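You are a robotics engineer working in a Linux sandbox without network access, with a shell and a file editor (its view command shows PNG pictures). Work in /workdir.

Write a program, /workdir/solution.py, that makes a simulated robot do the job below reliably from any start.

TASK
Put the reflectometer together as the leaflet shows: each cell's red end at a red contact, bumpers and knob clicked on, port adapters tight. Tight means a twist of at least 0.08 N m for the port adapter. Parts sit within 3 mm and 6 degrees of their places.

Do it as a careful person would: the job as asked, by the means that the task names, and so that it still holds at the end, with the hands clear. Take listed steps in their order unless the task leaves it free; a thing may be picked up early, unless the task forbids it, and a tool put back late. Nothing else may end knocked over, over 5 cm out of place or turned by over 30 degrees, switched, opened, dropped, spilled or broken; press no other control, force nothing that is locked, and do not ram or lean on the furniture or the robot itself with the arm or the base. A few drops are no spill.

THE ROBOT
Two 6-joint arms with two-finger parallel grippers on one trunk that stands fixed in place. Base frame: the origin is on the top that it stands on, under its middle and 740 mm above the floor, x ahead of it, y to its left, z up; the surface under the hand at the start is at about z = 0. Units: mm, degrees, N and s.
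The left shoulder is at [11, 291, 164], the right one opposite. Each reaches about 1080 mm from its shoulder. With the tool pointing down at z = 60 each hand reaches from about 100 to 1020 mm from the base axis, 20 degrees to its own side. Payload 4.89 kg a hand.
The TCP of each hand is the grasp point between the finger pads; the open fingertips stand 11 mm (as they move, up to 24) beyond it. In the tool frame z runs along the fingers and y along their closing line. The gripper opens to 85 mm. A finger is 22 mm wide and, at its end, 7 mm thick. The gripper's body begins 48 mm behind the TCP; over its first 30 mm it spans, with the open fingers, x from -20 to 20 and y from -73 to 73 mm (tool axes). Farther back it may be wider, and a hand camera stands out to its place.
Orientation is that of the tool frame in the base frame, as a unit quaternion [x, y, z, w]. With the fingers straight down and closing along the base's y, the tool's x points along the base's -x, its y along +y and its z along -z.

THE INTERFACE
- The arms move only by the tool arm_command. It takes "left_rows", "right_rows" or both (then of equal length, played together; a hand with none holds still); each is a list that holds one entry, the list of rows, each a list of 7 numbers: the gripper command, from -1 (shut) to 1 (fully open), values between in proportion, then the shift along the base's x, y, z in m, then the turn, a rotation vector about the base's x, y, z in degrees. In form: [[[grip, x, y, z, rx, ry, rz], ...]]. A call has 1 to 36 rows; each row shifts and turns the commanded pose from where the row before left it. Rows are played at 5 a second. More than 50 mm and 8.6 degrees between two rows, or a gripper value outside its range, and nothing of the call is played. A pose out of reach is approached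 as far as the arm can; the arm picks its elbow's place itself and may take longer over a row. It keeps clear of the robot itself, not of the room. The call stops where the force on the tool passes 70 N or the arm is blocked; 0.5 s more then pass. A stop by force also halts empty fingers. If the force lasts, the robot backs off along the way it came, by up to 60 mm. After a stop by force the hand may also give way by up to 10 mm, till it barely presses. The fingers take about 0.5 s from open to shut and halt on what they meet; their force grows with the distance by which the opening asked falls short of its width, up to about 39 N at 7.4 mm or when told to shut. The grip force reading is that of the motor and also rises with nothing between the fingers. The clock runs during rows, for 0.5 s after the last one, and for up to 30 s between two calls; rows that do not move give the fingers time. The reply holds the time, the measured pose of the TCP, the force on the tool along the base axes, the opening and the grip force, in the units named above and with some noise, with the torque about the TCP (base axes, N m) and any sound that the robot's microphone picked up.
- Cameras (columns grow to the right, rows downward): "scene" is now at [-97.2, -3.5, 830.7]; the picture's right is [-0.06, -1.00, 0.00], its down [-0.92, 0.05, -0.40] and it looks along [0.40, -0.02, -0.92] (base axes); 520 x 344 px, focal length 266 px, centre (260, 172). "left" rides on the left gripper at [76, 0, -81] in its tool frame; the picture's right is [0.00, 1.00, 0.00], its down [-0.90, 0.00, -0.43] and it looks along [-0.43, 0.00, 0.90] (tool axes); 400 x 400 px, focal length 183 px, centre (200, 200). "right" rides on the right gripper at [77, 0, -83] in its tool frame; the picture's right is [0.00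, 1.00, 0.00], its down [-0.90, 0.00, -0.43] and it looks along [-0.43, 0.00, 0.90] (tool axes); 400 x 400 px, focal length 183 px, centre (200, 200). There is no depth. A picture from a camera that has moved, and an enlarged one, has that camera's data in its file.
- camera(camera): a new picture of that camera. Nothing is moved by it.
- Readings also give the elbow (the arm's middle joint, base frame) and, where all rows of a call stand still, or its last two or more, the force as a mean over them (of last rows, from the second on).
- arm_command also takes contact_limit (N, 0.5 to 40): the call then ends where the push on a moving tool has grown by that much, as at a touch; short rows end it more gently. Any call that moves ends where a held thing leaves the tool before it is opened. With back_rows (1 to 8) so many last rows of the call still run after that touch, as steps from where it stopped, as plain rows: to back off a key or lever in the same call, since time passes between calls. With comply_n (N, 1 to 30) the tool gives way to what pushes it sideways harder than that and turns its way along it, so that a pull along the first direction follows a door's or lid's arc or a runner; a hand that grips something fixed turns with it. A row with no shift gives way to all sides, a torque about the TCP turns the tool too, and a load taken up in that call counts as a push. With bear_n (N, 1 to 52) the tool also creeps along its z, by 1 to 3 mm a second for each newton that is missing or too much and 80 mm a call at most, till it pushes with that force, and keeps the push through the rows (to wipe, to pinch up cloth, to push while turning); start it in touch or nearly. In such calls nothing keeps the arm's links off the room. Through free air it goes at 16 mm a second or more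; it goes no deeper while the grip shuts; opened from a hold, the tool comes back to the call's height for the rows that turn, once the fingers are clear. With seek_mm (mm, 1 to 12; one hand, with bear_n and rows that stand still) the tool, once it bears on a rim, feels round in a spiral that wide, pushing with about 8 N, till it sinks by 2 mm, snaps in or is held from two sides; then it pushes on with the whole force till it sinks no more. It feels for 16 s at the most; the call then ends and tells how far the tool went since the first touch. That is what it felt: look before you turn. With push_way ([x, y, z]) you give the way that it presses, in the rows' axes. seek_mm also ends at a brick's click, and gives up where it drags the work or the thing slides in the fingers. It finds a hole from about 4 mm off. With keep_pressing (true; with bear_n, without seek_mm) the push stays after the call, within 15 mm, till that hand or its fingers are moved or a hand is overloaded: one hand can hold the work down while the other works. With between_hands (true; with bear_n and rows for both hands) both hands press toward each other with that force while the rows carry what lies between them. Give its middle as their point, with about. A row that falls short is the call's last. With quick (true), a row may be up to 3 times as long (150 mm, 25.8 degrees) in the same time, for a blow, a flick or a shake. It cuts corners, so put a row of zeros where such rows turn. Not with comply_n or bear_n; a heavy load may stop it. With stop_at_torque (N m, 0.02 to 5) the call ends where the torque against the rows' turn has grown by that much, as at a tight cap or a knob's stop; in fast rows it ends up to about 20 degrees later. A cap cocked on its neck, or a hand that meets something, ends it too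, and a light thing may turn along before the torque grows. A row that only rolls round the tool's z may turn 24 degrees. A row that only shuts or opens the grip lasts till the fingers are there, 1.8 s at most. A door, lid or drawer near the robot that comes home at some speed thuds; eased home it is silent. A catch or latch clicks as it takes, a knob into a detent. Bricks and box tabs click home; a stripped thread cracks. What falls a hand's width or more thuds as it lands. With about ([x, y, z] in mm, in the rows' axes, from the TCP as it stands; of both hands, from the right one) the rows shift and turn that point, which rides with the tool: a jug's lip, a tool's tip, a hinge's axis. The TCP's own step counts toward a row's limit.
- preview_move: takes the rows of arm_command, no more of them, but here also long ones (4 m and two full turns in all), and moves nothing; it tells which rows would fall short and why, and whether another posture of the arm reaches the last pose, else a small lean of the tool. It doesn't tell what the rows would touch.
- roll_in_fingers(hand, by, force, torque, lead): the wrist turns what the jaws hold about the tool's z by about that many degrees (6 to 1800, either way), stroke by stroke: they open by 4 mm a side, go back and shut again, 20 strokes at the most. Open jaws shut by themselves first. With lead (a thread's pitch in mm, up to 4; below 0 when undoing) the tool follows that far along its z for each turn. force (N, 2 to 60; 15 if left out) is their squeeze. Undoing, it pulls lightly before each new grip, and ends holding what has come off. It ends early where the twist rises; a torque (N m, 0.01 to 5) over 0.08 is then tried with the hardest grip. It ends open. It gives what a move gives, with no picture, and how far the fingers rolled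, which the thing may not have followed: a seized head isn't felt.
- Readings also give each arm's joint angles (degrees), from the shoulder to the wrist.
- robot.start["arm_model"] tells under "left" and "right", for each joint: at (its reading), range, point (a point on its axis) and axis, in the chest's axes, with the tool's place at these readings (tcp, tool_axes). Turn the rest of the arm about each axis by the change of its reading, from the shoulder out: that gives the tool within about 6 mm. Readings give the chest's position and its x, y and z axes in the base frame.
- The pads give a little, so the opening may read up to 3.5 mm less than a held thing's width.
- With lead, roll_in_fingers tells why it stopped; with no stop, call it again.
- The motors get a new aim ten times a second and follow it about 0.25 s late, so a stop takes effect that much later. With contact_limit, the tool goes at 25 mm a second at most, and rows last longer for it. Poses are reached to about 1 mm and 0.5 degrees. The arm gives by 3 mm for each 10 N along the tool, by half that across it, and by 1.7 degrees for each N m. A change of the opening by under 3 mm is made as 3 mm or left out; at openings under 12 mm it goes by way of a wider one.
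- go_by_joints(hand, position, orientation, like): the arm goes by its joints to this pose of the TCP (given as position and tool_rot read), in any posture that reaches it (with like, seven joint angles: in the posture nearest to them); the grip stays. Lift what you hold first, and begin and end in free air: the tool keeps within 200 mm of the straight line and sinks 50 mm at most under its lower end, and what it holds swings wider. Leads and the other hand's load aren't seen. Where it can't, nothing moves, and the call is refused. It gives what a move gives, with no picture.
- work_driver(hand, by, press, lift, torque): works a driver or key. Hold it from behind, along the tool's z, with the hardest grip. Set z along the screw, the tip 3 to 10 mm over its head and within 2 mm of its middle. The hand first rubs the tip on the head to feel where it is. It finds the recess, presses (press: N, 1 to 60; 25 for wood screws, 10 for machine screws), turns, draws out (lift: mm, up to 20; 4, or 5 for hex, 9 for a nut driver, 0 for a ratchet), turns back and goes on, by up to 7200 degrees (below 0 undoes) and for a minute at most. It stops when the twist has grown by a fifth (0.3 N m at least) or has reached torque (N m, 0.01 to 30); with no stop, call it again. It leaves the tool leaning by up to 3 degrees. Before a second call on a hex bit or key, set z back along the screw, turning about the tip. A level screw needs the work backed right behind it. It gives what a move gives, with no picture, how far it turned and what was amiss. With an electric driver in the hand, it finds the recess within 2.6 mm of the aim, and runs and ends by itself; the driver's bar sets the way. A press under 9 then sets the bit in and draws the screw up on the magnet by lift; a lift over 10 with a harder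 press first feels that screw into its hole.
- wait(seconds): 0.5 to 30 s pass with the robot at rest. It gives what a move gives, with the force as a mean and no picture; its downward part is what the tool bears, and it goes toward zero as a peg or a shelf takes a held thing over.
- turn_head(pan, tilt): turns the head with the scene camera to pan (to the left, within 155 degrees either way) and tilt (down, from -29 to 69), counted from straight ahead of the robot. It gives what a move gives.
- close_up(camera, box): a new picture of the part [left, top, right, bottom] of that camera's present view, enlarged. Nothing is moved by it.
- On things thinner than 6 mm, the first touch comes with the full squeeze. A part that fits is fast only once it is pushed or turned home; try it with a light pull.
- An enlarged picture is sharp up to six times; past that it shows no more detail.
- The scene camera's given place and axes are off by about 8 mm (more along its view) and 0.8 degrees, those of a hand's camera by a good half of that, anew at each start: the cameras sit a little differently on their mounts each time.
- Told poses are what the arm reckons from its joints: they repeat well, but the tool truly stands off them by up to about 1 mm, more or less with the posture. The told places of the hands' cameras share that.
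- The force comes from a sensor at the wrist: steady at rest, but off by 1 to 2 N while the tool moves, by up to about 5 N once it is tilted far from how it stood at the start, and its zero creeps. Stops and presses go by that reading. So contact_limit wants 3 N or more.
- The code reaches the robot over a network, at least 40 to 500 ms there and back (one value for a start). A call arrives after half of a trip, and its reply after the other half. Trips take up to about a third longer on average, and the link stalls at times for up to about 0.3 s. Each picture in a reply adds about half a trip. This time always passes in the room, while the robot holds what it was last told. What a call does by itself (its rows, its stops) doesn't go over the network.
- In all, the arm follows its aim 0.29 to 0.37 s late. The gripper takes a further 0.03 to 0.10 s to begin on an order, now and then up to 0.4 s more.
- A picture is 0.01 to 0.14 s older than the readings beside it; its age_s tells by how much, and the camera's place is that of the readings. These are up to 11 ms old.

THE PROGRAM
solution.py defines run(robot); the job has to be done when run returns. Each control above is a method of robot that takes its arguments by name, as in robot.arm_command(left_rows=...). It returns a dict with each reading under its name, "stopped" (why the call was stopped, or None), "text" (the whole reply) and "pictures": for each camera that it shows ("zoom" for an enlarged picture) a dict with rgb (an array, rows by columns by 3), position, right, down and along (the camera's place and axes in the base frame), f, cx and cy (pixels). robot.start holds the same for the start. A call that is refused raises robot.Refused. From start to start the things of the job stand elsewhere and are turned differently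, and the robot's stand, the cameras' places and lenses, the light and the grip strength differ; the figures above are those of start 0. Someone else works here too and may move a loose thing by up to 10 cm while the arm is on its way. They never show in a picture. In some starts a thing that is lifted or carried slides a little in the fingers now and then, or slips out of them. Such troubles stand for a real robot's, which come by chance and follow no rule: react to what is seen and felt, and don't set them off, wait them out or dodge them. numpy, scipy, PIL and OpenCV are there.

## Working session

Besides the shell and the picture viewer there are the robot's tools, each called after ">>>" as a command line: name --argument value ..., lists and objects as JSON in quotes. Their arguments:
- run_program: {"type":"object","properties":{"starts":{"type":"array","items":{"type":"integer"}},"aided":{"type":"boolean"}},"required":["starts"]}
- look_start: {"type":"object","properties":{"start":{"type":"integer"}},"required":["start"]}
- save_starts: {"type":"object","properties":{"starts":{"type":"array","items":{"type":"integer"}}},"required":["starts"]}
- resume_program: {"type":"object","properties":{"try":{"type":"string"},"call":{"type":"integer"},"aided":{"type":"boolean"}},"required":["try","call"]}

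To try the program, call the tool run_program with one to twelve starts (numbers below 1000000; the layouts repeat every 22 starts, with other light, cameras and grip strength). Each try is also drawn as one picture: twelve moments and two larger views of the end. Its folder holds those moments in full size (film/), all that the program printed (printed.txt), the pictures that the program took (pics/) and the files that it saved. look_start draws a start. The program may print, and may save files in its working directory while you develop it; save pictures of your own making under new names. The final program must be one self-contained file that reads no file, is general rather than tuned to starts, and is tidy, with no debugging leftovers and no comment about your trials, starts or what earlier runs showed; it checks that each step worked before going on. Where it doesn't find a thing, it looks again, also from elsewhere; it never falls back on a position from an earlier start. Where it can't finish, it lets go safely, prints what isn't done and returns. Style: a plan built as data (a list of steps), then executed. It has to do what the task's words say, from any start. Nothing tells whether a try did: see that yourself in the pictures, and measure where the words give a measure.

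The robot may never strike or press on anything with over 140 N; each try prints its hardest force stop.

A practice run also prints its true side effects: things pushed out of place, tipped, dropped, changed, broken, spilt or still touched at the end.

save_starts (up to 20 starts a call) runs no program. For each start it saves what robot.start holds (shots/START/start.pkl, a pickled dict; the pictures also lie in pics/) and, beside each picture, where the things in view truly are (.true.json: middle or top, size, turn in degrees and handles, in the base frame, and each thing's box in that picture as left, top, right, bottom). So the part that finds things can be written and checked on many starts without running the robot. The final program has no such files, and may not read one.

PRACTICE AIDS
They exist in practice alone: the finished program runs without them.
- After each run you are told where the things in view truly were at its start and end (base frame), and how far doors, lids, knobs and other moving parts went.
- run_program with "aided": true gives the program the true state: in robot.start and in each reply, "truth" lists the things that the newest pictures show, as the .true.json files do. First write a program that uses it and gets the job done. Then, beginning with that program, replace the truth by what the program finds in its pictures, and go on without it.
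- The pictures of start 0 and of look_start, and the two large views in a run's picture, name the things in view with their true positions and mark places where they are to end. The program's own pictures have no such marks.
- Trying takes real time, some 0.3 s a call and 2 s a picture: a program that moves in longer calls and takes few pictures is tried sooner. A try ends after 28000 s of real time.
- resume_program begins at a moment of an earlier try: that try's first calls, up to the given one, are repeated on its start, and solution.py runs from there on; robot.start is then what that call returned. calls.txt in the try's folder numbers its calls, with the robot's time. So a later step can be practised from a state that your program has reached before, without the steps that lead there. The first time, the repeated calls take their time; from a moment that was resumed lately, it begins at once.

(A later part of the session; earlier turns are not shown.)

>>> run_program --starts '[0,1,2,4,5,6,8,9,10,11,12,13]'

```text
start 0: the program ran to its end; ended at 2504 s after 941 calls; force stops 0; side effects: none; picture: runs/032_start0/film.png
truly, at the start (base frame, mm): back shell middle [202.0, 43.0, 22.0], turned 164.0 degrees; banded cell middle [300.0, -147.0, 15.0], turned -83.0 degrees; banded cell middle [305.0, -185.0, 15.0], turned -83.0 degrees; banded cell middle [150.0, -239.0, 9.0], turned 170.0 degrees; laser module middle [169.0, -320.0, 9.0], turned 176.0 degrees; detector module middle [293.0, -299.0, 9.0], turned -69.0 degrees; keypad board middle [436.0, 309.0, 29.0], turned -73.0 degrees; display module middle [435.0, -333.0, 6.0], turned 48.0 degrees; green key cap middle [403.0, -414.0, 10.0], turned -30.0 degrees; red key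 cap middle [386.0, -190.0, 10.0], turned 68.0 degrees; front shell middle [158.0, 265.0, 14.0], turned 175.0 degrees; jog knob middle [232.0, -379.0, 7.0], turned 58.0 degrees; port adapter middle [393.0, -104.0, 10.0], turned -17.0 degrees; port adapter middle [451.0, -189.0, 10.0], turned 155.0 degrees; corner bumper middle [467.0, 130.0, 8.0], turned 145.0 degrees; corner bumper middle [414.0, -17.0, 8.0], turned -177.0 degrees
truly, at the end (base frame, mm): back shell middle [204.0, 43.0, 22.0], turned 164.0 degrees; banded cell middle [268.0, 24.0, 12.0], turned 164.0 degrees; banded cell middle [237.0, 33.0, 12.0], turned -16.0 degrees; keypad board middle [204.0, 43.0, 37.0], turned 164.0 degrees; display module middle [236.0, 38.0, 31.0], turned 164.0 degrees; red key cap middle [152.0, 93.0, 35.0], turned 154.0 degrees; front shell middle [204.0, 43.0, 41.0], turned 164.0 degrees; jog knob middle [148.0, 31.0, 48.0], turned 114.0 degrees; port adapter middle [247.0, -11.0, 60.0], turned 70.0 degrees; port adapter middle [208.0, 0.0, 60.0], turned -145.0 degrees; corner bumper middle [283.0, -38.0, 41.0], turned -81.0 degrees; corner bumper middle [314.0, 69.0, 41.0], turned -147.0 degrees; corner bumper middle [94.0, 16.0, 41.0], turned -38.0 degrees; corner bumper middle [126.0, 124.0, 41.0], turned -140.0 degrees
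Trying again: dropped on purpose.
Trying again: dropped on purpose.
Trying again: the keypad board slipped out of the fingers.
Trying again: dropped on purpose.
Trying again: dropped on purpose.
Trying again: dropped on purpose.
Trying again: dropped on purpose.
Trying again: dropped on purpose.
The reflectometer is together.

start 1: the program ran to its end; ended at 1750 s after 728 calls; force stops 0; side effects: none; picture: runs/032_start1/film.png
truly, at the start (base frame, mm): back shell middle [169.0, 114.0, 22.0], turned -3.0 degrees; banded cell middle [263.0, -12.0, 9.0], turned 108.0 degrees; banded cell middle [279.0, -128.0, 15.0], turned -87.0 degrees; banded cell middle [188.0, -188.0, 9.0], turned 78.0 degrees; laser module middle [116.0, -17.0, 9.0], turned 28.0 degrees; detector module middle [148.0, -268.0, 9.0], turned -7.0 degrees; keypad board middle [446.0, 401.0, 29.0], turned -84.0 degrees; display module middle [395.0, -25.0, 6.0], turned 124.0 degrees; green key cap middle [442.0, -185.0, 10.0], turned -171.0 degrees; yellow key cap middle [411.0, -274.0, 10.0], turned -47.0 degrees; blue key cap middle [474.0, -79.0, 10.0], turned 164.0 degrees; red key cap middle [578.0, -232.0, 10.0], turned 119.0 degrees; front shell middle [224.0, 436.0, 14.0], turned -67.0 degrees; jog knob middle [518.0, -344.0, 7.0], turned 68.0 degrees; port adapter middle [476.0, -3.0, 10.0], turned -172.0 degrees; port adapter middle [349.0, -223.0, 10.0], turned -117.0 degrees
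truly, at the end (base frame, mm): back shell middle [184.0, 162.0, 22.0], turned -3.0 degrees; keypad board middle [184.0, 162.0, 37.0], turned -3.0 degrees; display module middle [152.0, 159.0, 31.0], turned 177.0 degrees; front shell middle [184.0, 162.0, 41.0], turned -3.0 degrees; jog knob middle [236.0, 186.0, 48.0], turned 160.0 degrees; corner bumper middle [279.0, 101.0, 41.0], turned -38.0 degrees; corner bumper middle [83.0, 111.0, 41.0], turned -20.0 degrees; corner bumper middle [89.0, 223.0, 41.0], turned 5.0 degrees; corner bumper middle [285.0, 212.0, 41.0], turned -21.0 degrees
Trying again: dropped on purpose.
Trying again: the work was not where it had been.
Trying again: dropped on purpose.
Trying again: dropped on purpose.
Trying again: the front shell slipped out of the fingers.
Trying again: dropped on purpose.
The reflectometer is together.

start 2: the program ran to its end; ended at 2213 s after 889 calls; force stops 0; side effects: none; picture: runs/032_start2/film.png
truly, at the start (base frame, mm): back shell middle [263.0, 20.0, 22.0], turned -80.0 degrees; banded cell middle [284.0, -128.0, 9.0], turned -93.0 degrees; banded cell middle [175.0, -140.0, 9.0], turned 136.0 degrees; banded cell middle [299.0, -331.0, 9.0], turned 151.0 degrees; laser module middle [474.0, -372.0, 9.0], turned 102.0 degrees; detector module middle [328.0, -439.0, 9.0], turned 158.0 degrees; keypad board middle [503.0, 325.0, 29.0], turned -145.0 degrees; display module middle [370.0, -183.0, 6.0], turned 93.0 degrees; green key cap middle [394.0, -301.0, 10.0], turned 94.0 degrees; yellow key cap middle [453.0, -145.0, 10.0], turned 46.0 degrees; blue key cap middle [318.0, -490.0, 10.0], turned 54.0 degrees; red key cap middle [463.0, -305.0, 10.0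], turned -137.0 degrees; front shell middle [221.0, 282.0, 14.0], turned 1.0 degrees; jog knob middle [449.0, -255.0, 7.0], turned 106.0 degrees; port adapter middle [454.0, -193.0, 10.0], turned -93.0 degrees; port adapter middle [357.0, -352.0, 10.0], turned -116.0 degrees
truly, at the end (base frame, mm): back shell middle [261.0, 20.0, 22.0], turned -81.0 degrees; keypad board middle [261.0, 20.0, 37.0], turned -81.0 degrees; display module middle [251.0, 52.0, 31.0], turned 99.0 degrees; yellow key cap middle [264.0, -44.0, 35.0], turned 5.0 degrees; front shell middle [261.0, 20.0, 41.0], turned -80.0 degrees; jog knob middle [295.0, -25.0, 48.0], turned 151.0 degrees; corner bumper middle [300.0, 126.0, 41.0], turned 158.0 degrees; corner bumper middle [332.0, -68.0, 41.0], turned -108.0 degrees; corner bumper middle [221.0, -86.0, 41.0], turned 173.0 degrees; corner bumper middle [190.0, 108.0, 41.0], turned -37.0 degrees
Trying again: dropped on purpose.
Trying again: the cell slipped out of the fingers.
Trying again: dropped on purpose.
Trying again: dropped on purpose.
Trying again: dropped on purpose.
Trying again: dropped on purpose.
Trying again: dropped on purpose.
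Trying again: dropped on purpose.
Trying again: the fingers met something on their way down to the port adapter.
Trying again: the fingers met something on their way down to the port adapter.
Trying again: the fingers met something on their way down to the port adapter.
Trying again: the fingers met something on their way down to the port adapter.
Trying again: the fingers met something on their way down to the port adapter.
Trying again: the port adapter does not lie as it seemed to.
Trying again: the fingers met something on their way down to the port adapter.
Trying again: the fingers met something on their way down to the port adapter.
Trying again: the fingers met something on their way down to the port adapter.
Trying again: the fingers met something on their way down to the port adapter.
Trying again: the fingers met something on their way down to the port adapter.
Trying again: the port adapter does not lie as it seemed to.
Trying again: the port adapter does not lie as it seemed to.
Trying again: dropped on purpose.
The reflectometer is together.

start 4: the program ran to its end; ended at 2414 s after 867 calls; force stops 0; side effects: none; picture: runs/032_start4/film.png
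truly, at the start (base frame, mm): back shell middle [214.0, 96.0, 22.0], turned 178.0 degrees; banded cell middle [200.0, -37.0, 15.0], turned -56.0 degrees; banded cell middle [222.0, -69.0, 15.0], turned -56.0 degrees; banded cell middle [141.0, -179.0, 9.0], turned 29.0 degrees; laser module middle [159.0, -263.0, 9.0], turned -79.0 degrees; detector module middle [373.0, -211.0, 9.0], turned -59.0 degrees; keypad board middle [502.0, 394.0, 29.0], turned 90.0 degrees; display module middle [344.0, -50.0, 6.0], turned -93.0 degrees; green key cap middle [551.0, -268.0, 10.0], turned 32.0 degrees; yellow key cap middle [317.0, -284.0, 10.0], turned 178.0 degrees; blue key cap middle [380.0, 161.0, 10.0], turned -65.0 degrees; red key cap middle [537.0, -201.0, 10.0], turned 146.0 degrees; front shell middle [265.0, 360.0, 14.0], turned 4.0 degrees; jog knob middle [366.0, -129.0, 7.0], turned 114.0 degrees; port adapter middle [280.0, -177.0, 10.0], turned -120.0 degrees; port adapter middle [480.0, -283.0, 10.0], turned -144.0 degrees
truly, at the end (base frame, mm): back shell middle [214.0, 95.0, 22.0], turned 178.0 degrees; keypad board middle [214.0, 95.0, 37.0], turned 178.0 degrees; display module middle [247.0, 98.0, 31.0], turned -2.0 degrees; blue key cap middle [179.0, 129.0, 35.0], turned -43.0 degrees; front shell middle [214.0, 95.0, 41.0], turned 178.0 degrees; corner bumper middle [314.0, 148.0, 41.0], turned 70.0 degrees; corner bumper middle [118.0, 154.0, 41.0], turned 6.0 degrees; corner bumper middle [115.0, 42.0, 41.0], turned 31.0 degrees; corner bumper middle [311.0, 36.0, 41.0], turned 29.0 degrees
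Trying again: the fingers shut to 0.0 mm on the cell.
Trying again: the cell does not lie as it seemed to.
Trying again: the laser module slipped out of the fingers.
Trying again: dropped on purpose.
Trying again: dropped on purpose.
Trying again: dropped on purpose.
Trying again: dropped on purpose.
Trying again: dropped on purpose.
Trying again: dropped on purpose.
Trying again: no port adapter was found.
Trying again: gave up.
Trying again: gave up.
Trying again: gave up.
Trying again: gave up.
Trying again: gave up.
Trying again: gave up.
Trying again: gave up.
Trying again: gave up.
Trying again: gave up.
Trying again: gave up.
Trying again: gave up.
Trying again: gave up.
Not fitted: port adapter, jog knob

start 5: the program ran to its end; ended at 2671 s after 1040 calls; force stops 0; side effects: none; picture: runs/032_start5/film.png
truly, at the start (base frame, mm): back shell middle [310.0, 22.0, 22.0], turned -91.0 degrees; banded cell middle [246.0, -160.0, 15.0], turned -94.0 degrees; banded cell middle [361.0, -144.0, 9.0], turned -175.0 degrees; banded cell middle [240.0, -236.0, 15.0], turned -94.0 degrees; laser module middle [379.0, -345.0, 9.0], turned 63.0 degrees; detector module middle [292.0, -367.0, 9.0], turned -162.0 degrees; keypad board middle [490.0, 354.0, 25.0], turned -157.0 degrees; display module middle [159.0, 5.0, 6.0], turned 16.0 degrees; green key cap middle [477.0, -110.0, 10.0], turned -101.0 degrees; blue key cap middle [407.0, 95.0, 10.0], turned -80.0 degrees; front shell middle [248.0, 340.0, 14.0], turned -127.0 degrees; port adapter middle [440.0, -225.0, 10.0], turned -83.0 degrees; port adapter middle [458.0, -275.0, 10.0], turned -61.0 degrees; corner bumper middle [414.0, 177.0, 8.0], turned 92.0 degrees; corner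 bumper middle [451.0, 71.0, 8.0], turned -101.0 degrees; corner bumper middle [472.0, 28.0, 8.0], turned -6.0 degrees
truly, at the end (base frame, mm): back shell middle [312.0, 29.0, 22.0], turned -89.0 degrees; keypad board middle [312.0, 28.0, 37.0], turned -89.0 degrees; display module middle [308.0, 60.0, 31.0], turned 91.0 degrees; blue key cap middle [280.0, -8.0, 35.0], turned -3.0 degrees; front shell middle [312.0, 28.0, 41.0], turned -89.0 degrees; jog knob middle [340.0, -21.0, 48.0], turned -103.0 degrees; corner bumper middle [366.0, 128.0, 41.0], turned 179.0 degrees; corner bumper middle [369.0, -68.0, 41.0], turned -115.0 degrees; corner bumper middle [254.0, 126.0, 41.0], turned -130.0 degrees; corner bumper middle [257.0, -70.0, 41.0], turned 14.0 degrees
Trying again: dropped on purpose.
Trying again: the fingers shut to 0.0 mm on the detector module.
Trying again: the detector module does not lie as it seemed to.
Trying again: the detector module slipped out of the fingers.
Trying again: the detector module slipped out of the fingers.
Trying again: dropped on purpose.
Trying again: dropped on purpose.
Trying again: the display module slipped out of the fingers.
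Trying again: dropped on purpose.
Trying again: dropped on purpose.
Trying again: dropped on purpose.
Trying again: dropped on purpose.
Trying again: the jog knob slipped out of the fingers.
Trying again: the jog knob does not lie as it seemed to.
The reflectometer is together.

start 6: the program ran to its end; ended at 2126 s after 907 calls; force stops 0; side effects: none; picture: runs/032_start6/film.png
truly, at the start (base frame, mm): back shell middle [295.0, -80.0, 22.0], turned -90.0 degrees; banded cell middle [160.0, -168.0, 9.0], turned -171.0 degrees; banded cell middle [366.0, -291.0, 9.0], turned -175.0 degrees; laser module middle [461.0, -241.0, 9.0], turned 156.0 degrees; keypad board middle [361.0, 193.0, 29.0], turned -79.0 degrees; display module middle [550.0, -383.0, 6.0], turned -76.0 degrees; yellow key cap middle [403.0, -326.0, 10.0], turned -86.0 degrees; red key cap middle [72.0, -215.0, 10.0], turned 129.0 degrees; front shell middle [87.0, 188.0, 14.0], turned -131.0 degrees; jog knob middle [403.0, -424.0, 7.0], turned 43.0 degrees; port adapter middle [384.0, -270.0, 10.0], turned -94.0 degrees; port adapter middle [311.0, -435.0, 10.0], turned 164.0 degrees; corner bumper middle [399.0, 15.0, 8.0], turned -175.0 degrees; corner bumper middle [443.0, -33.0, 8.0], turned -17.0 degrees; corner bumper middle [401.0, -148.0, 8.0], turned 132.0 degrees; corner bumper middle [402.0, -214.0, 8.0], turned -52.0 degrees
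truly, at the end (base frame, mm): back shell middle [296.0, -80.0, 22.0], turned -90.0 degrees; laser module middle [296.0, -114.0, 12.0], turned -91.0 degrees; keypad board middle [297.0, -81.0, 37.0], turned -90.0 degrees; display module middle [293.0, -49.0, 31.0], turned -91.0 degrees; front shell middle [296.0, -81.0, 41.0], turned -90.0 degrees; jog knob middle [323.0, -131.0, 48.0], turned 93.0 degrees; port adapter middle [336.0, -25.0, 60.0], turned -110.0 degrees; port adapter middle [336.0, -65.0, 60.0], turned -60.0 degrees; corner bumper middle [241.0, 18.0, 41.0], turned -176.0 degrees; corner bumper middle [353.0, 17.0, 41.0], turned 76.0 degrees; corner bumper middle [352.0, -179.0, 41.0], turned 68.0 degrees; corner bumper middle [240.0, -178.0, 41.0], turned -19.0 degrees
Trying again: dropped on purpose.
Trying again: dropped on purpose.
Trying again: the display module slipped out of the fingers.
Trying again: the fingers met something on their way down to the display module.
Trying again: the display module does not lie as it seemed to.
Trying again: dropped on purpose.
Trying again: dropped on purpose.
Trying again: dropped on purpose.
Trying again: dropped on purpose.
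Trying again: dropped on purpose.
Trying again: dropped on purpose.
The reflectometer is together.

start 8: the program ran to its end; ended at 1146 s after 434 calls; force stops 0; side effects: none; picture: runs/032_start8/film.png
truly, at the start (base frame, mm): back shell middle [284.0, -61.0, 22.0], turned -88.0 degrees; banded cell middle [97.0, -215.0, 9.0], turned -114.0 degrees; banded cell middle [271.0, -232.0, 15.0], turned -117.0 degrees; banded cell middle [280.0, -331.0, 15.0], turned -90.0 degrees; laser module middle [502.0, -408.0, 9.0], turned 165.0 degrees; detector module middle [407.0, -293.0, 9.0], turned 94.0 degrees; keypad board middle [437.0, 23.0, 29.0], turned 93.0 degrees; display module middle [108.0, -76.0, 6.0], turned -81.0 degrees; yellow key cap middle [367.0, -400.0, 10.0], turned 110.0 degrees; front shell middle [141.0, 208.0, 14.0], turned 26.0 degrees; jog knob middle [410.0, -532.0, 7.0], turned 114.0 degrees; port adapter middle [403.0, -341.0, 10.0], turned -134.0 degrees; port adapter middle [435.0, -230.0, 10.0], turned 149.0 degrees; corner bumper middle [403.0, -137.0, 8.0], turned -107.0 degrees; corner bumper middle [389.0, -248.0, 8.0], turned -88.0 degrees; leaflet middle [604.0, -110.0, 133.0], turned -90.0 degrees
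truly, at the end (base frame, mm): back shell middle [284.0, -61.0, 22.0], turned -89.0 degrees; banded cell middle [282.0, 5.0, 12.0], turned -89.0 degrees; laser module middle [284.0, -95.0, 12.0], turned -88.0 degrees; detector module middle [285.0, -133.0, 12.0], turned -89.0 degrees; keypad board middle [284.0, -61.0, 37.0], turned -88.0 degrees; display module middle [108.0, -76.0, 6.0], turned -81.0 degrees; green key cap middle [206.0, -319.0, 10.0], turned -119.0 degrees; blue key cap middle [12.0, -316.0, 10.0], turned -164.0 degrees; front shell middle [141.0, 208.0, 14.0], turned 26.0 degrees; jog knob middle [410.0, -532.0, 7.0], turned 114.0 degrees; port adapter middle [403.0, -341.0, 10.0], turned -134.0 degrees; port adapter middle [435.0, -230.0, 10.0], turned 149.0 degrees; corner bumper middle [462.0, 30.0, 8.0], turned 87.0 degrees; corner bumper middle [397.0, 2.0, 8.0], turned 15.0 degrees; corner bumper middle [403.0, -137.0, 8.0], turned -107.0 degrees; corner bumper middle [389.0, -248.0, 8.0], turned -88.0 degrees
Trying again: dropped on purpose.
Trying again: dropped on purpose.
Trying again: the fingers met something on their way down to the detector module.
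Trying again: the detector module does not lie as it seemed to.
Trying again: the fingers met something on their way down to the detector module.
Trying again: the fingers met something on their way down to the detector module.
Trying again: dropped on purpose.
Trying again: the fingers met something on their way down to the blue key cap.
Trying again: the blue key cap does not lie as it seemed to.
Trying again: no blue key cap was found.
Trying again: gave up.
Trying again: gave up.
Trying again: gave up.
Trying again: gave up.
Trying again: gave up.
Trying again: gave up.
Trying again: gave up.
Trying again: gave up.
Trying again: gave up.
Not fitted: blue key cap, yellow key cap, green key cap, display module, front shell, corner bumper, corner bumper, corner bumper, corner bumper, port adapter, port adapter, jog knob

start 9: the program ran to its end; ended at 2174 s after 788 calls; force stops 0; side effects: none; picture: runs/032_start9/film.png
truly, at the start (base frame, mm): back shell middle [244.0, -89.0, 22.0], turned -176.0 degrees; banded cell middle [243.0, -271.0, 15.0], turned -83.0 degrees; banded cell middle [350.0, -303.0, 9.0], turned 116.0 degrees; laser module middle [337.0, -379.0, 9.0], turned 12.0 degrees; detector module middle [334.0, -460.0, 9.0], turned -113.0 degrees; keypad board middle [483.0, 226.0, 26.0], turned -30.0 degrees; display module middle [505.0, -420.0, 6.0], turned -100.0 degrees; green key cap middle [323.0, -248.0, 10.0], turned -18.0 degrees; yellow key cap middle [488.0, -512.0, 10.0], turned 28.0 degrees; front shell middle [233.0, 236.0, 14.0], turned 129.0 degrees; jog knob middle [397.0, -431.0, 7.0], turned -144.0 degrees; port adapter middle [473.0, -231.0, 10.0], turned -4.0 degrees; port adapter middle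 [469.0, -291.0, 10.0], turned 30.0 degrees; corner bumper middle [442.0, 77.0, 8.0], turned -40.0 degrees; corner bumper middle [342.0, 46.0, 8.0], turned 28.0 degrees; corner bumper middle [412.0, -189.0, 8.0], turned -88.0 degrees
truly, at the end (base frame, mm): back shell middle [243.0, -89.0, 22.0], turned -176.0 degrees; keypad board middle [243.0, -89.0, 37.0], turned -176.0 degrees; display module middle [274.0, -82.0, 31.0], turned 4.0 degrees; front shell middle [243.0, -89.0, 41.0], turned -175.0 degrees; jog knob middle [195.0, -119.0, 48.0], turned -81.0 degrees; port adapter middle [302.0, -124.0, 60.0], turned 26.0 degrees; corner bumper middle [141.0, -41.0, 41.0], turned -60.0 degrees; corner bumper middle [149.0, -152.0, 41.0], turned -73.0 degrees; corner bumper middle [345.0, -137.0, 41.0], turned -148.0 degrees; corner bumper middle [336.0, -26.0, 41.0], turned 150.0 degrees
Trying again: dropped on purpose.
Trying again: dropped on purpose.
Trying again: dropped on purpose.
Trying again: dropped on purpose.
Trying again: the front shell slipped out of the fingers.
Trying again: the port adapter slipped out of the fingers.
Trying again: dropped on purpose.
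The reflectometer is together.

start 10: the program ran to its end; ended at 1480 s after 529 calls; force stops 0; side effects: none; picture: runs/032_start10/film.png
truly, at the start (base frame, mm): back shell middle [182.0, -38.0, 22.0], turned 49.0 degrees; banded cell middle [253.0, -231.0, 15.0], turned -78.0 degrees; banded cell middle [261.0, -268.0, 15.0], turned -78.0 degrees; banded cell middle [270.0, -305.0, 15.0], turned -78.0 degrees; laser module middle [61.0, -285.0, 9.0], turned -125.0 degrees; detector module middle [335.0, -393.0, 9.0], turned 160.0 degrees; keypad board middle [452.0, 230.0, 29.0], turned 92.0 degrees; display module middle [363.0, -308.0, 6.0], turned -88.0 degrees; yellow key cap middle [331.0, -565.0, 10.0], turned 19.0 degrees; blue key cap middle [449.0, -431.0, 10.0], turned -31.0 degrees; red key cap middle [450.0, -195.0, 10.0], turned 84.0 degrees; front shell middle [201.0, 263.0, 14.0], turned -85.0 degrees; jog knob middle [359.0, -478.0, 7.0], turned -106.0 degrees; port adapter middle [426.0, -335.0, 10.0], turned 142.0 degrees; port adapter middle [402.0, -443.0, 10.0], turned 161.0 degrees; corner bumper middle [392.0, 57.0, 8.0], turned -12.0 degrees
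truly, at the end (base frame, mm): back shell middle [181.0, -39.0, 22.0], turned 49.0 degrees; keypad board middle [181.0, -39.0, 37.0], turned 49.0 degrees; display module middle [169.0, 72.0, 28.0], turned 54.0 degrees; red key cap middle [248.0, -13.0, 35.0], turned 54.0 degrees; front shell middle [201.0, 263.0, 14.0], turned -85.0 degrees; jog knob middle [359.0, -478.0, 7.0], turned -106.0 degrees; corner bumper middle [392.0, 57.0, 8.0], turned -12.0 degrees; corner bumper middle [395.0, -15.0, 8.0], turned -149.0 degrees; corner bumper middle [402.0, -152.0, 8.0], turned -50.0 degrees; corner bumper middle [351.0, -182.0, 8.0], turned -72.0 degrees
Trying again: dropped on purpose.
Trying again: dropped on purpose.
Trying again: dropped on purpose.
Trying again: dropped on purpose.
Trying again: dropped on purpose.
Trying again: dropped on purpose.
Trying again: no display module was found.
Trying again: gave up.
Trying again: gave up.
Trying again: gave up.
Trying again: gave up.
Trying again: gave up.
Trying again: gave up.
Trying again: gave up.
Trying again: gave up.
Trying again: gave up.
Trying again: gave up.
Not fitted: display module, front shell, corner bumper, corner bumper, corner bumper, corner bumper, port adapter, port adapter, jog knob

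start 11: the program ran to its end; ended at 2125 s after 762 calls; force stops 0; side effects: none; picture: runs/032_start11/film.png
truly, at the start (base frame, mm): back shell middle [193.0, 32.0, 22.0], turned 89.0 degrees; banded cell middle [250.0, -147.0, 15.0], turned -98.0 degrees; banded cell middle [245.0, -185.0, 15.0], turned -98.0 degrees; banded cell middle [79.0, -139.0, 9.0], turned -152.0 degrees; laser module middle [151.0, -273.0, 9.0], turned 164.0 degrees; detector module middle [469.0, -449.0, 9.0], turned 88.0 degrees; keypad board middle [374.0, 23.0, 15.0], turned -147.0 degrees; display module middle [358.0, -174.0, 6.0], turned 3.0 degrees; green key cap middle [415.0, -376.0, 10.0], turned 16.0 degrees; yellow key cap middle [477.0, -95.0, 10.0], turned -147.0 degrees; blue key cap middle [390.0, -35.0, 10.0], turned 13.0 degrees; red key cap middle [434.0, -150.0, 10.0], turned -7.0 degrees; front shell middle [230.0, 317.0, 14.0], turned -107.0 degrees; jog knob middle [316.0, -286.0, 7.0], turned -16.0 degrees; port adapter middle [443.0, -205.0, 10.0], turned -31.0 degrees; port adapter middle [482.0, -302.0, 10.0], turned -101.0 degrees
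truly, at the end (base frame, mm): back shell middle [136.0, 71.0, 22.0], turned 91.0 degrees; keypad board middle [136.0, 71.0, 37.0], turned 90.0 degrees; display module middle [141.0, 39.0, 31.0], turned 90.0 degrees; yellow key cap middle [142.0, 135.0, 35.0], turned -158.0 degrees; blue key cap middle [169.0, 107.0, 35.0], turned 102.0 degrees; red key cap middle [169.0, 135.0, 35.0], turned -2.0 degrees; front shell middle [137.0, 71.0, 41.0], turned 91.0 degrees; jog knob middle [109.0, 120.0, 48.0], turned 57.0 degrees; corner bumper middle [79.0, 169.0, 41.0], turned 74.0 degrees; corner bumper middle [81.0, -27.0, 41.0], turned -144.0 degrees; corner bumper middle [191.0, 170.0, 41.0], turned 32.0 degrees; corner bumper middle [193.0, -26.0, 41.0], turned 126.0 degrees
Trying again: the work was not where it had been.
Trying again: the front shell slipped out of the fingers.
Trying again: dropped on purpose.
Trying again: dropped on purpose.
Trying again: dropped on purpose.
Trying again: dropped on purpose.
The reflectometer is together.

start 12: the program ran to its end; ended at 1009 s after 517 calls; force stops 0; side effects: none; picture: runs/032_start12/film.png
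truly, at the start (base frame, mm): back shell middle [295.0, 70.0, 22.0], turned -90.0 degrees; banded cell middle [248.0, -58.0, 9.0], turned 102.0 degrees; banded cell middle [147.0, -27.0, 9.0], turned -5.0 degrees; banded cell middle [255.0, -184.0, 15.0], turned -90.0 degrees; laser module middle [427.0, -241.0, 9.0], turned 49.0 degrees; detector module middle [421.0, -306.0, 9.0], turned -122.0 degrees; keypad board middle [455.0, 372.0, 27.0], turned -164.0 degrees; display module middle [347.0, -102.0, 6.0], turned 103.0 degrees; green key cap middle [322.0, -436.0, 10.0], turned 3.0 degrees; blue key cap middle [336.0, -221.0, 10.0], turned -178.0 degrees; front shell middle [273.0, 375.0, 14.0], turned 93.0 degrees; jog knob middle [304.0, -315.0, 7.0], turned -58.0 degrees; port adapter middle [453.0, -66.0, 10.0], turned -18.0 degrees; port adapter middle [427.0, -138.0, 10.0], turned -66.0 degrees; corner bumper middle [401.0, 214.0, 8.0], turned -39.0 degrees; corner bumper middle [411.0, 99.0, 8.0], turned -32.0 degrees
truly, at the end (base frame, mm): back shell middle [295.0, 71.0, 22.0], turned -90.0 degrees; laser module middle [295.0, 37.0, 12.0], turned 90.0 degrees; detector module middle [295.0, -1.0, 12.0], turned -91.0 degrees; keypad board middle [295.0, 70.0, 37.0], turned -90.0 degrees; display module middle [347.0, -102.0, 6.0], turned 103.0 degrees; green key cap middle [322.0, -436.0, 10.0], turned 3.0 degrees; red key cap middle [169.0, 105.0, 10.0], turned 167.0 degrees; front shell middle [273.0, 375.0, 14.0], turned 93.0 degrees; port adapter middle [453.0, -66.0, 10.0], turned -18.0 degrees; corner bumper middle [401.0, 214.0, 8.0], turned -39.0 degrees; corner bumper middle [411.0, 99.0, 8.0], turned -32.0 degrees; corner bumper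 middle [448.0, 153.0, 8.0], turned -66.0 degrees; corner bumper middle [399.0, -14.0, 8.0], turned 97.0 degrees; cell rest middle [255.0, -145.0, 8.0], turned -90.0 degrees; leaflet middle [599.0, 40.0, 133.0], turned -92.0 degrees; board rest middle [423.0, 328.0, 8.0], turned -79.0 degrees
Trying again: dropped on purpose.
Trying again: the cell slipped out of the fingers.
Trying again: the fingers met something on their way down to the cell.
Trying again: the fingers met something on their way down to the cell.
Trying again: the laser module slipped out of the fingers.
Trying again: dropped on purpose.
Trying again: dropped on purpose.
Trying again: the right arm did not get where it was sent.
Trying again: the right arm did not get where it was sent.
Trying again: the right arm did not get where it was sent.
Trying again: the right arm did not get where it was sent.
Trying again: the right arm did not get where it was sent.
Trying again: the right arm did not get where it was sent.
Trying again: the red key cap does not lie as it seemed to.
Trying again: no red key cap was found.
Trying again: gave up.
Not fitted: red key cap, blue key cap, yellow key cap, green key cap, display module, front shell, corner bumper, corner bumper, corner bumper, corner bumper, port adapter, port adapter, jog knob

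start 13: the program ran to its end; ended at 732 s after 406 calls; force stops 0; side effects: none; picture: runs/032_start13/film.png
truly, at the start (base frame, mm): back shell middle [187.0, -69.0, 22.0], turned 91.0 degrees; banded cell middle [260.0, -244.0, 15.0], turned -92.0 degrees; banded cell middle [168.0, -265.0, 9.0], turned 85.0 degrees; banded cell middle [270.0, -404.0, 9.0], turned -72.0 degrees; laser module middle [391.0, -352.0, 9.0], turned 1.0 degrees; detector module middle [206.0, -541.0, 9.0], turned 125.0 degrees; keypad board middle [457.0, 231.0, 30.0], turned 167.0 degrees; display module middle [377.0, -193.0, 6.0], turned 14.0 degrees; green key cap middle [281.0, -532.0, 10.0], turned 124.0 degrees; yellow key cap middle [494.0, -374.0, 10.0], turned 175.0 degrees; blue key cap middle [431.0, -565.0, 10.0], turned -22.0 degrees; red key cap middle [331.0, -522.0, 10.0], turned 39.0 degrees; front shell middle [145.0, 215.0, 14.0], turned 132.0 degrees; jog knob middle [439.0, -427.0, 7.0], turned 131.0 degrees; port adapter middle [461.0, -301.0, 10.0], turned -148.0 degrees; port adapter middle [406.0, -279.0, 10.0], turned -85.0 degrees
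truly, at the end (base frame, mm): back shell middle [187.0, -68.0, 22.0], turned 91.0 degrees; laser module middle [187.0, -33.0, 12.0], turned 91.0 degrees; detector module middle [187.0, 4.0, 12.0], turned -89.0 degrees; keypad board middle [188.0, -68.0, 37.0], turned 91.0 degrees; display module middle [377.0, -193.0, 6.0], turned 14.0 degrees; green key cap middle [281.0, -532.0, 10.0], turned 124.0 degrees; yellow key cap middle [494.0, -374.0, 10.0], turned 175.0 degrees; blue key cap middle [312.0, -17.0, 10.0], turned 67.0 degrees; red key cap middle [220.0, -3.0, 35.0], turned 123.0 degrees; front shell middle [145.0, 215.0, 14.0], turned 132.0 degrees; jog knob middle [439.0, -427.0, 7.0], turned 131.0 degrees; port adapter middle [461.0, -301.0, 10.0], turned -148.0 degrees; port adapter middle [406.0, -279.0, 10.0], turned -85.0 degrees; corner bumper middle [420.0, -2.0, 8.0], turned -81.0 degrees; corner bumper middle [399.0, 59.0, 8.0], turned -124.0 degrees; corner bumper middle [373.0, -123.0, 8.0], turned -25.0 degrees
Trying again: dropped on purpose.
Trying again: dropped on purpose.
Trying again: the blue key cap does not seem to lie in its seat.
Trying again: the right arm did not get where it was sent.
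Trying again: the right arm did not get where it was sent.
Trying again: the right arm did not get where it was sent.
Trying again: the right arm did not get where it was sent.
Trying again: the right arm did not get where it was sent.
Trying again: the right arm did not get where it was sent.
Trying again: the blue key cap does not lie as it seemed to.
Trying again: no blue key cap was found.
Trying again: gave up.
Trying again: gave up.
Trying again: gave up.
Not fitted: blue key cap, yellow key cap, green key cap, display module, front shell, corner bumper, corner bumper, corner bumper, corner bumper, port adapter, port adapter, jog knob
```

```bash
cd /workdir; grep -l "CRASH\|hardest press" runs/032*/log.txt; python3 summ.py 032 | cut -c1-200 | head -30; for s in 12 13; do echo "== $s"; ./dl 032_start$s | tail -1 | cut -c1-1500; done
```

```text
032_start0 1: -1.1 | 2: -0.1 | 3: X L E0 0.5 | 4: 2.1 | 5: 0.0 | 6: X L E0 E0 E0 L E0 E0 E0 SLIP L E0 E0 -1.1 | 7: 0.2 | 8: DOWN X L E1 DOWN <0.60 x4.9 y1.1 z-2.7 p-4.2> 0.1 | 9: DOWN 0.2 | 10: X L E1
032_start1 1: X L E0 X -0.1 | 2: 0.4 | 3: 0.1 | 4: 0.3 | 5: -0.1 | 6: X L E0 -0.8 | 7: -0.4 | 8: X L E0 0.6 | 9: -0.1 | 10: -0.3 | 11: -0.1 | 12: L L L L L E0 SLIP L E0 0.5 | 13: 0.6 f2.5 p1.2* | 14: 
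032_start10 1: X L E0 0.1 | 2: 0.3 | 3: -0.7 | 4: na na na X L E0 3.5 3.3~-0.1 | 5: X L E0 0.6 | 6: -0.4 | 7: -0.9 | 8: -0.2 | 9: X L E0 -0.3 | 10: X L E0 1.2 | 11: X L E0 E0 E0 E0 L E0 E0 E0 L E0 L E
032_start11 1: X -0.0 | 2: -0.5 | 3: -0.4 | 4: 0.5 | 5: -0.4 | 6: -0.8 | 7: -0.9 | 8: 5.0~-0.2 | 9: -0.4 | 10: -0.5 | 11: -0.3 | 12: SLIP L E0 0.8 | 13: X L E0 8.4~0.7 f1.7 p0.7* | 14: -0.1 f1.8 p0.6*
032_start12 1: DOWN X L E0 SLIP L E0 X X DOWN 0.1 | 2: 0.0 | 3: -0.4 | 4: SLIP L E1 DOWN DOWN 0.4 | 5: 0.0 | 6: X L E0 1.4 | 7: X L E1 DOWN na na na na DOWN <0.71 x-1.8 y-0.7 z3.1 p1.3> DOWN <0.86 x-0
032_start13 1: X L E0 -1.0 | 2: 0.3 | 3: -0.1 | 4: 0.5 | 5: 0.1 | 6: X L E0 -0.6 | 7: -0.6 | 8: <0.56 x-4.4 y0.6 z4.3 p0.6> 2.0 X L E1 DOWN <0.70 x-1.9 y1.4 z6.7 p-14.4> X na na na na na na na na na n
032_start2 1: -0.4 | 2: X L E0 0.3 | 3: SLIP L E0 -0.0 | 4: X L E0 0.8 | 5: 2.8 -0.0 | 6: X L E0 -0.6 | 7: -0.8 | 8: X L E0 0.0 | 9: -0.5 | 10: -0.4 | 11: -0.2 | 12: X L E0 16.4 17.2~0.1 | 13: 0.2 f1.
032_start4 1: -0.8 | 2: -0.5 | 3: X X L E0 0.0 | 4: SLIP L E1 DOWN DOWN -0.2 | 5: 2.3 | 6: -0.5 | 7: -1.4 | 8: -0.5 | 9: X L E0 -0.2 | 10: 0.4 | 11: -0.4 | 12: X L E0 <0.76 x-0.4 y-0.0 z3.2 p0.4> 15.9
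032_start5 1: -0.1 | 2: -0.1 | 3: -0.1 | 4: X L E2 E3 DOWN <0.86 x-4.2 y0.4 z4.5 p2.5> DOWN DOWN -0.1 | 5: X X L E0 SLIP L E0 SLIP L E0 0.1 | 6: X L E0 -0.6 | 7: -0.3 | 8: -0.3 | 9: -0.6 | 10: X L E1 
032_start6 1: 0.4 | 2: -0.0 | 3: DOWN 8.4 -0.5 | 4: X L E0 DOWN 3.2 -0.0 | 5: 3.0 2.4 | 6: X L E0 -0.7 | 7: na -0.4 | 8: DOWN -0.2 | 9: -0.2 | 10: -0.1 | 11: SLIP L E0 X X L E0 -0.3 | 12: X L E0 14.5 
032_start8 1: -0.2 | 2: 0.1 | 3: X L E0 -0.1 | 4: -0.3 | 5: X L E1 X X L E2 E3 X X DOWN DOWN DOWN 3.1 0.3 | 6: X L E0 E0 E0 -0.8 | 7: na na na na -0.2 | 8: X na na na na na na na X L L L L L L L L L X
032_start9 1: -0.4 | 2: 0.2 | 3: -0.0 | 4: 2.2 | 5: -0.2 | 6: X L E0 -0.5 | 7: -0.9 | 8: L L E0 DOWN -0.1 | 9: X L E1 DOWN <0.82 x2.0 y-0.7 z-0.6 p-4.2> -0.5 | 10: 4.1~-1.5 | 11: X L E0 0.1 | 12: X L 
== 12
DROPPED red key cap <50.9 5.6 0.0 y-29.7 t0.0> | spots 1 | examined 1 <292.2 14.7 24.9 y176.4 t3.2> 0.99 m1.00 @0349 | sighted <292.8 14.7 24.9 y176.3 t0.0> 0.71 @0354 | pick  left grip(0.909593,-8.88178e-16,y0,w20.8192) lie 1 False 30.81 | again <292.4 14.7 25.0 y176.7 t2.8> 0.69 @0357 | set down at <170.0 100.0 0.0 y-180.0 t0.0> | in hand 0.73 45 @0363 | sighted <170.3 100.0 -0.8 y179.7 t0.1> 0.72 @0370 | pick  left grip(0,0,y0,w16.5) lie 1 False 3.93 | again <170.1 99.7 -1.3 y179.6 t1.3> 0.89 @0373 | set down at <170.0 100.0 0.0 y140.0 t0.0> | in hand 0.55 86 @0379 | sighted <170.4 99.8 -0.0 y140.8 t0.3> 0.72 @0389 | pick  right grip(0,0,y0,w16.5) lie 1 False 0.02 | again <170.2 100.1 -0.1 y140.4 t1.7> 0.72 @0392 | set down at <170.0 100.0 0.0 y100.0 t0.0> | in hand 0.29 45 @0398 | SETBACK the right arm did not get where it was sent | SETBACK the right arm did not get where it was sent | SETBACK the right arm did not get where it was sent | SETBACK the right arm did not get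 where it was sent | SETBACK the right arm did not get where it was sent | SETBACK the right arm did not get where it was sent | SETBACK the red key cap does not lie as it seemed to | NOT FOUND | SETBACK no red key cap was found | SETBACK gave up
== 13
=== step 8 blue key cap call 243 cpu 119.05 | sighted <430.2 -564.7 0.0 y135.0 t0.0> 0.66 @0246 | pick  right grip(0,0,y0,w14) lie 0 True 0.61 | again <431.0 -564.1 0.9 y135.0 t0.0> 0.93 @0249 | in hand 0.31 72 @0256 | proud 1.98 [0.01 -0.16] | inspect <-0.0 -0.7 -0.0 y0.0 t0.0> 0.26 likeness 0.16 @0264 | SETBACK the blue key cap does not seem to lie in its seat | spots 1 | examined 1 <227.0 -50.5 25.4 y-85.5 t2.5> 0.78 m0.78 @0270 | sighted <227.9 -50.0 25.4 y-85.2 t0.0> 0.69 @0275 | pick  right grip(0,0,y0,w16.5) lie 1 False 9.59 | again <227.0 -50.5 24.9 y-86.2 t3.0> 0.90 @0278 | set down at <310.0 -20.0 0.0 y-100.0 t0.0> | in hand 0.27 74 @0284 | SETBACK the right arm did not get where it was sent | SETBACK the right arm did not get where it was sent | SETBACK the right arm did not get where it was sent | SETBACK the right arm did not get where it was sent | SETBACK the right arm did not get where it was sent | SETBACK the right arm did not get where it was sent | SETBACK the blue key cap does not lie as it seemed to | NOT FOUND | SETBACK no blue key cap was found | SETBACK gave up | SETBACK gave up | SETBACK gave up
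```

```bash
cd /workdir && awk '/#357 |#356 /{f=1} f' runs/032_start12/log.txt | grep -v "fallen?\|shown\|candidate" | cut -c1-230 | sed -n 1,75p
```

```text
    #356 t818/1298 l 7  [291.4, 15.4, 90.5] F [-0.2, 0.5, 0.1] Tz -0.01 o 26.20 0.10  
again red key cap <292.44 14.78 25.07 y176.79 t2.81> 0.69 off [-0.40 0.01 0.15]
    #358 t819/1301 l 2 {'contact_limit': 5} [291.7, 15.3, 84.6] F [-0.9, 0.0, 0.3] Tz -0.01 o 26.20 0.00  
    #359 t822/1303 l 10 {'contact_limit': 4} [292.2, 15.0, 56.3] F [0.4, -0.3, -0.2] Tz 0.01 o 26.20 0.10  
    #360 t824/1304 l 1  [292.1, 15.0, 56.2] F [0.3, -0.2, -0.3] Tz 0.01 o 19.80 39.80  
    #361 preview every row is in reach
set down at <170.00 100.00 0.03 y-180.00 t0.00>
    #362 t831/1324 l 13  [169.2, 100.3, 96.2] F [-0.1, -0.5, -0.2] Tz 0.01 o 19.80 39.40  
in hand red key cap 0.73 45 [0.17 0.22 0.03] [-0.05 -0.06 0.28]
    #364 t834/1328 l 12 {'contact_limit': 5} [169.5, 100.6, 36.4] F [-0.3, -0.4, 0.1] Tz -0.01 o 19.80 40.10  
    #365 t837/1331 l 7 {'contact_limit': 3} [169.5, 100.5, 30.3] F [-0.2, -0.3, 0.1] Tz -0.01 o 19.80 39.20 stopped in row 7 (left hand): the force on the tool changed by as much as was asked; the commanded pose now lies on the ro
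    #366 t838/1332 l 1  [169.5, 100.5, 30.3] F [-0.1, 0.1, 0.0] Tz -0.01 o 28.50 0.10  
    #367 t840/1333 l 6  [169.0, 100.2, 90.7] F [-0.6, 0.2, -0.6] Tz -0.03 o 28.50 0.00  
pick red key cap <170.31 100.10 -0.87 y179.72 t0.19> left grip(0,0,y0,w16.5) lie 1 False 3.83 [-73.17 292.82 26.82 69.36 0.17 0.55] room 29.09
    #368 preview every row is in reach
    #369 t845/1337 l 17  [238.5, 99.3, 90.4] F [-1.0, 0.0, -0.2] Tz 0.00 o 25.50 0.00  
sighted red key cap <170.32 100.00 -0.87 y179.74 t0.19> 0.72 off [0.01 -0.10 0.00]
pick red key cap <170.32 100.00 -0.87 y179.74 t0.19> left grip(0,0,y0,w16.5) lie 1 False 3.93 [-73.18 292.99 26.82 69.39 0.17 0.55] room 28.92
not allowed left <155.98 100.08 26.82 y-0.26 t144.81>
pick red key cap <170.32 100.00 -0.87 y179.74 t0.19> left grip(0,0,y0,w16.5) lie 1 False 10.05 [-79.60 299.81 25.59 -104.96 0.13 0.70] room 28.87
not allowed left <154.02 100.08 25.59 y179.74 t134.81>
pick red key cap <170.32 100.00 -0.87 y179.74 t0.19> left grip(0,0,y0,w16.5) lie 1 False 12.90 [-84.87 308.21 23.62 -99.39 0.08 0.82] room 28.83
not allowed left <152.81 100.09 23.62 y179.74 t124.81>
pick red key cap <170.32 100.00 -0.87 y179.74 t0.19> left grip(0,0,y0,w16.5) lie 1 False 28.93 [-73.18 292.99 26.82 69.39 0.17 0.55] room 28.92
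not allowed left <155.98 100.08 26.82 y-0.26 t144.81>
pick red key cap <170.32 100.00 -0.87 y179.74 t0.19> left grip(0,0,y0,w16.5) lie 1 False 34.22 [-47.77 310.43 26.09 47.51 0.00 0.00] room 83.21
    #371 preview every row is in reach
    #372 t854/1356 l 6  [170.1, 99.9, 90.2] F [0.3, -0.4, -0.4] Tz -0.01 o 25.50 0.10  
again red key cap <170.10 99.78 -1.30 y179.67 t1.35> 0.89 off [-0.22 -0.22 -0.43]
    #374 t857/1359 l 8 {'contact_limit': 5} [170.0, 99.5, 55.1] F [-0.4, -0.1, 0.0] Tz 0.01 o 25.10 0.20  
    #375 t860/1361 l 10 {'contact_limit': 4} [170.1, 99.7, 27.3] F [-0.2, 0.1, 0.0] Tz -0.01 o 25.50 0.00  
    #376 t861/1363 l 1  [170.1, 99.9, 27.4] F [-0.3, 0.0, 0.3] Tz 0.00 o 16.30 40.00  
    #377 preview every row is in reach
set down at <170.00 100.00 0.03 y140.00 t0.00>
    #378 t868/1377 l 16  [169.5, 100.3, 91.8] F [0.0, -0.3, -0.7] Tz -0.02 o 16.30 39.60  
in hand red key cap 0.55 86 [0.03 -0.71 0.01] [0.01 0.40 -0.08]
slid? 0.71 86 [-1.77 -0.69 3.09] [0.01 1.26 -0.02]
    #380 t872/1384 l 12 {'contact_limit': 5} [169.5, 100.1, 33.3] F [-0.5, -0.2, 0.3] Tz -0.01 o 16.30 40.00  
    #381 t874/1388 l 7 {'contact_limit': 3} [169.5, 100.0, 27.4] F [-0.3, -0.3, 0.2] Tz 0.00 o 16.30 40.00 stopped in row 7 (left hand): the force on the tool changed by as much as was asked; the commanded pose now lies on the row
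    #382 t876/1389 l 1  [169.4, 100.0, 27.3] F [-0.3, -0.2, -0.3] Tz 0.00 o 24.70 0.00  
    #383 t878/1391 l 6  [168.6, 100.7, 90.3] F [-1.2, -0.1, -0.8] Tz -0.03 o 24.70 0.10  
pick red key cap <169.38 99.25 -0.01 y140.35 t0.31> right grip(0,0,y0,w16.5) lie 1 False 5.12 [81.13 625.93 26.42 49.72 -0.36 -0.61] room 58.16
    #384 t886/1399 l 36  [-125.7, 813.4, 274.6] F [0.0, -0.1, -0.5] Tz -0.02 o 24.70 0.00  
    #385 t889/1401 l 8  [-298.5, 693.1, 301.2] F [-0.4, -0.1, -0.7] Tz -0.02 o 24.70 0.00  
    #386 preview every row is in reach
    #387 t898/1410 r 36  [550.2, -489.6, 261.6] F [-0.2, -0.1, 0.2] Tz -0.02 o 25.50 0.00  
    #388 t905/1416 r 29  [168.0, 101.1, 92.2] F [0.5, -0.6, 3.0] Tz 0.03 o 25.50 0.00  
sighted red key cap <170.47 99.87 -0.01 y140.81 t0.31> 0.72 off [1.09 0.62 -0.00]
pick red key cap <170.47 99.87 -0.01 y140.81 t0.31> right grip(0,0,y0,w16.5) lie 1 False 0.02 [81.11 625.39 26.42 50.25 -0.36 -0.61] room 57.41
    #390 preview every row is in reach
    #391 t908/1421 r 7  [108.3, 150.4, 91.7] F [1.1, -1.3, 2.6] Tz 0.06 o 25.50 0.10  
again red key cap <170.28 100.12 -0.18 y140.43 t1.71> 0.72 off [-0.19 0.25 -0.17]
    #393 t912/1425 r 13 {'contact_limit': 5} [143.3, 123.4, 47.5] F [0.4, -0.4, 2.6] Tz 0.03 o 25.50 0.10  
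    #394 t915/1428 r 10 {'contact_limit': 4} [158.2, 110.4, 27.8] F [0.4, -0.8, 2.6] Tz 0.06 o 25.50 0.00  
    #395 t916/1429 r 1  [158.1, 110.5, 28.0] F [0.4, -0.6, 2.9] Tz 0.03 o 14.10 40.00  
    #396 preview every row is in reach
set down at <170.00 100.00 0.00 y100.00 t0.00>
    #397 t926/1449 r 28  [173.8, 81.4, 91.5] F [0.6, 1.5, 0.9] Tz 0.08 o 14.10 40.00  
in hand red key cap 0.29 45 [0.69 -0.02 0.11] [0.00 0.00 0.00]
slid? 0.86 28 [-0.47 -0.10 -3.14] [-0.00 11.53 0.00]
    #399 t929/1456 r 7  [173.6, 81.2, 85.6] F [1.0, 1.8, 1.3] Tz 0.16 o 14.10 40.10  
    #400 t932/1460 r 12 {'contact_limit': 5} [173.7, 81.6, 26.2] F [0.6, 2.3, 1.7] Tz 0.14 o 14.10 40.20  
    #401 t933/1461 r 7 {'contact_limit': 3} [173.2, 81.8, 26.1] F [1.0, 2.4, 1.3] Tz 0.18 o 14.10 39.70 stopped in row 2 (right hand): the force on the tool changed by as much as was asked; the commanded pose now lies on the row's
    #402 t935/1463 r 1  [173.3, 81.7, 26.0] F [1.1, 2.4, 1.3] Tz 0.19 o 24.30 0.00  
    #403 t937/1465 r 9  [190.7, 2.4, 77.6] F [0.8, 2.6, 1.2] Tz 0.15 o 24.30 0.00  
    #404 t938/1466 r 4  [190.6, 2.5, 77.5] F [1.0, 2.8, 1.1] Tz 0.17 o 24.30 0.10  
    #405 t939/1467 r 4  [190.6, 2.4, 77.5] F [0.7, 2.5, 0.9] Tz 0.12 o 24.30 0.10  
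SETBACK the right arm did not get where it was sent
pick red key cap <170.06 100.39 5.26 y100.06 t0.15> right grip(0,0,y0,w14) lie 0 True 1.36 [63.53 514.42 35.25 66.53 0.00 -0.00] room 73.10
    #406 preview right hand would fall short: row 1 (row 1: the arm would meet the robot's body; short by 23.0 mm and 0.0 degrees; another posture of the arm reaches the last pose)
not allowed right <169.98 100.38 35.25 y130.06 t179.85>
pick red key cap <170.06 100.39 5.26 y100.06 t0.15> right grip(0,0,y0,w14) lie 0 True 1.52 [63.53 514.42 35.25 36.53 0.00 -0.00] room 73.10
    #407 preview right hand would fall short: row 1 (row 1: the arm would meet the robot's body; short by 23.0 mm and 0.0 degrees; another posture of the arm reaches the last pose)
not allowed right <169.98 100.38 35.25 y100.06 t179.85>
pick red key cap <170.06 100.39 5.26 y100.06 t0.15> right grip(0,0,y0,w14) lie 0 True 1.54 [63.53 514.42 35.25 96.53 0.00 -0.00] room 73.10
```

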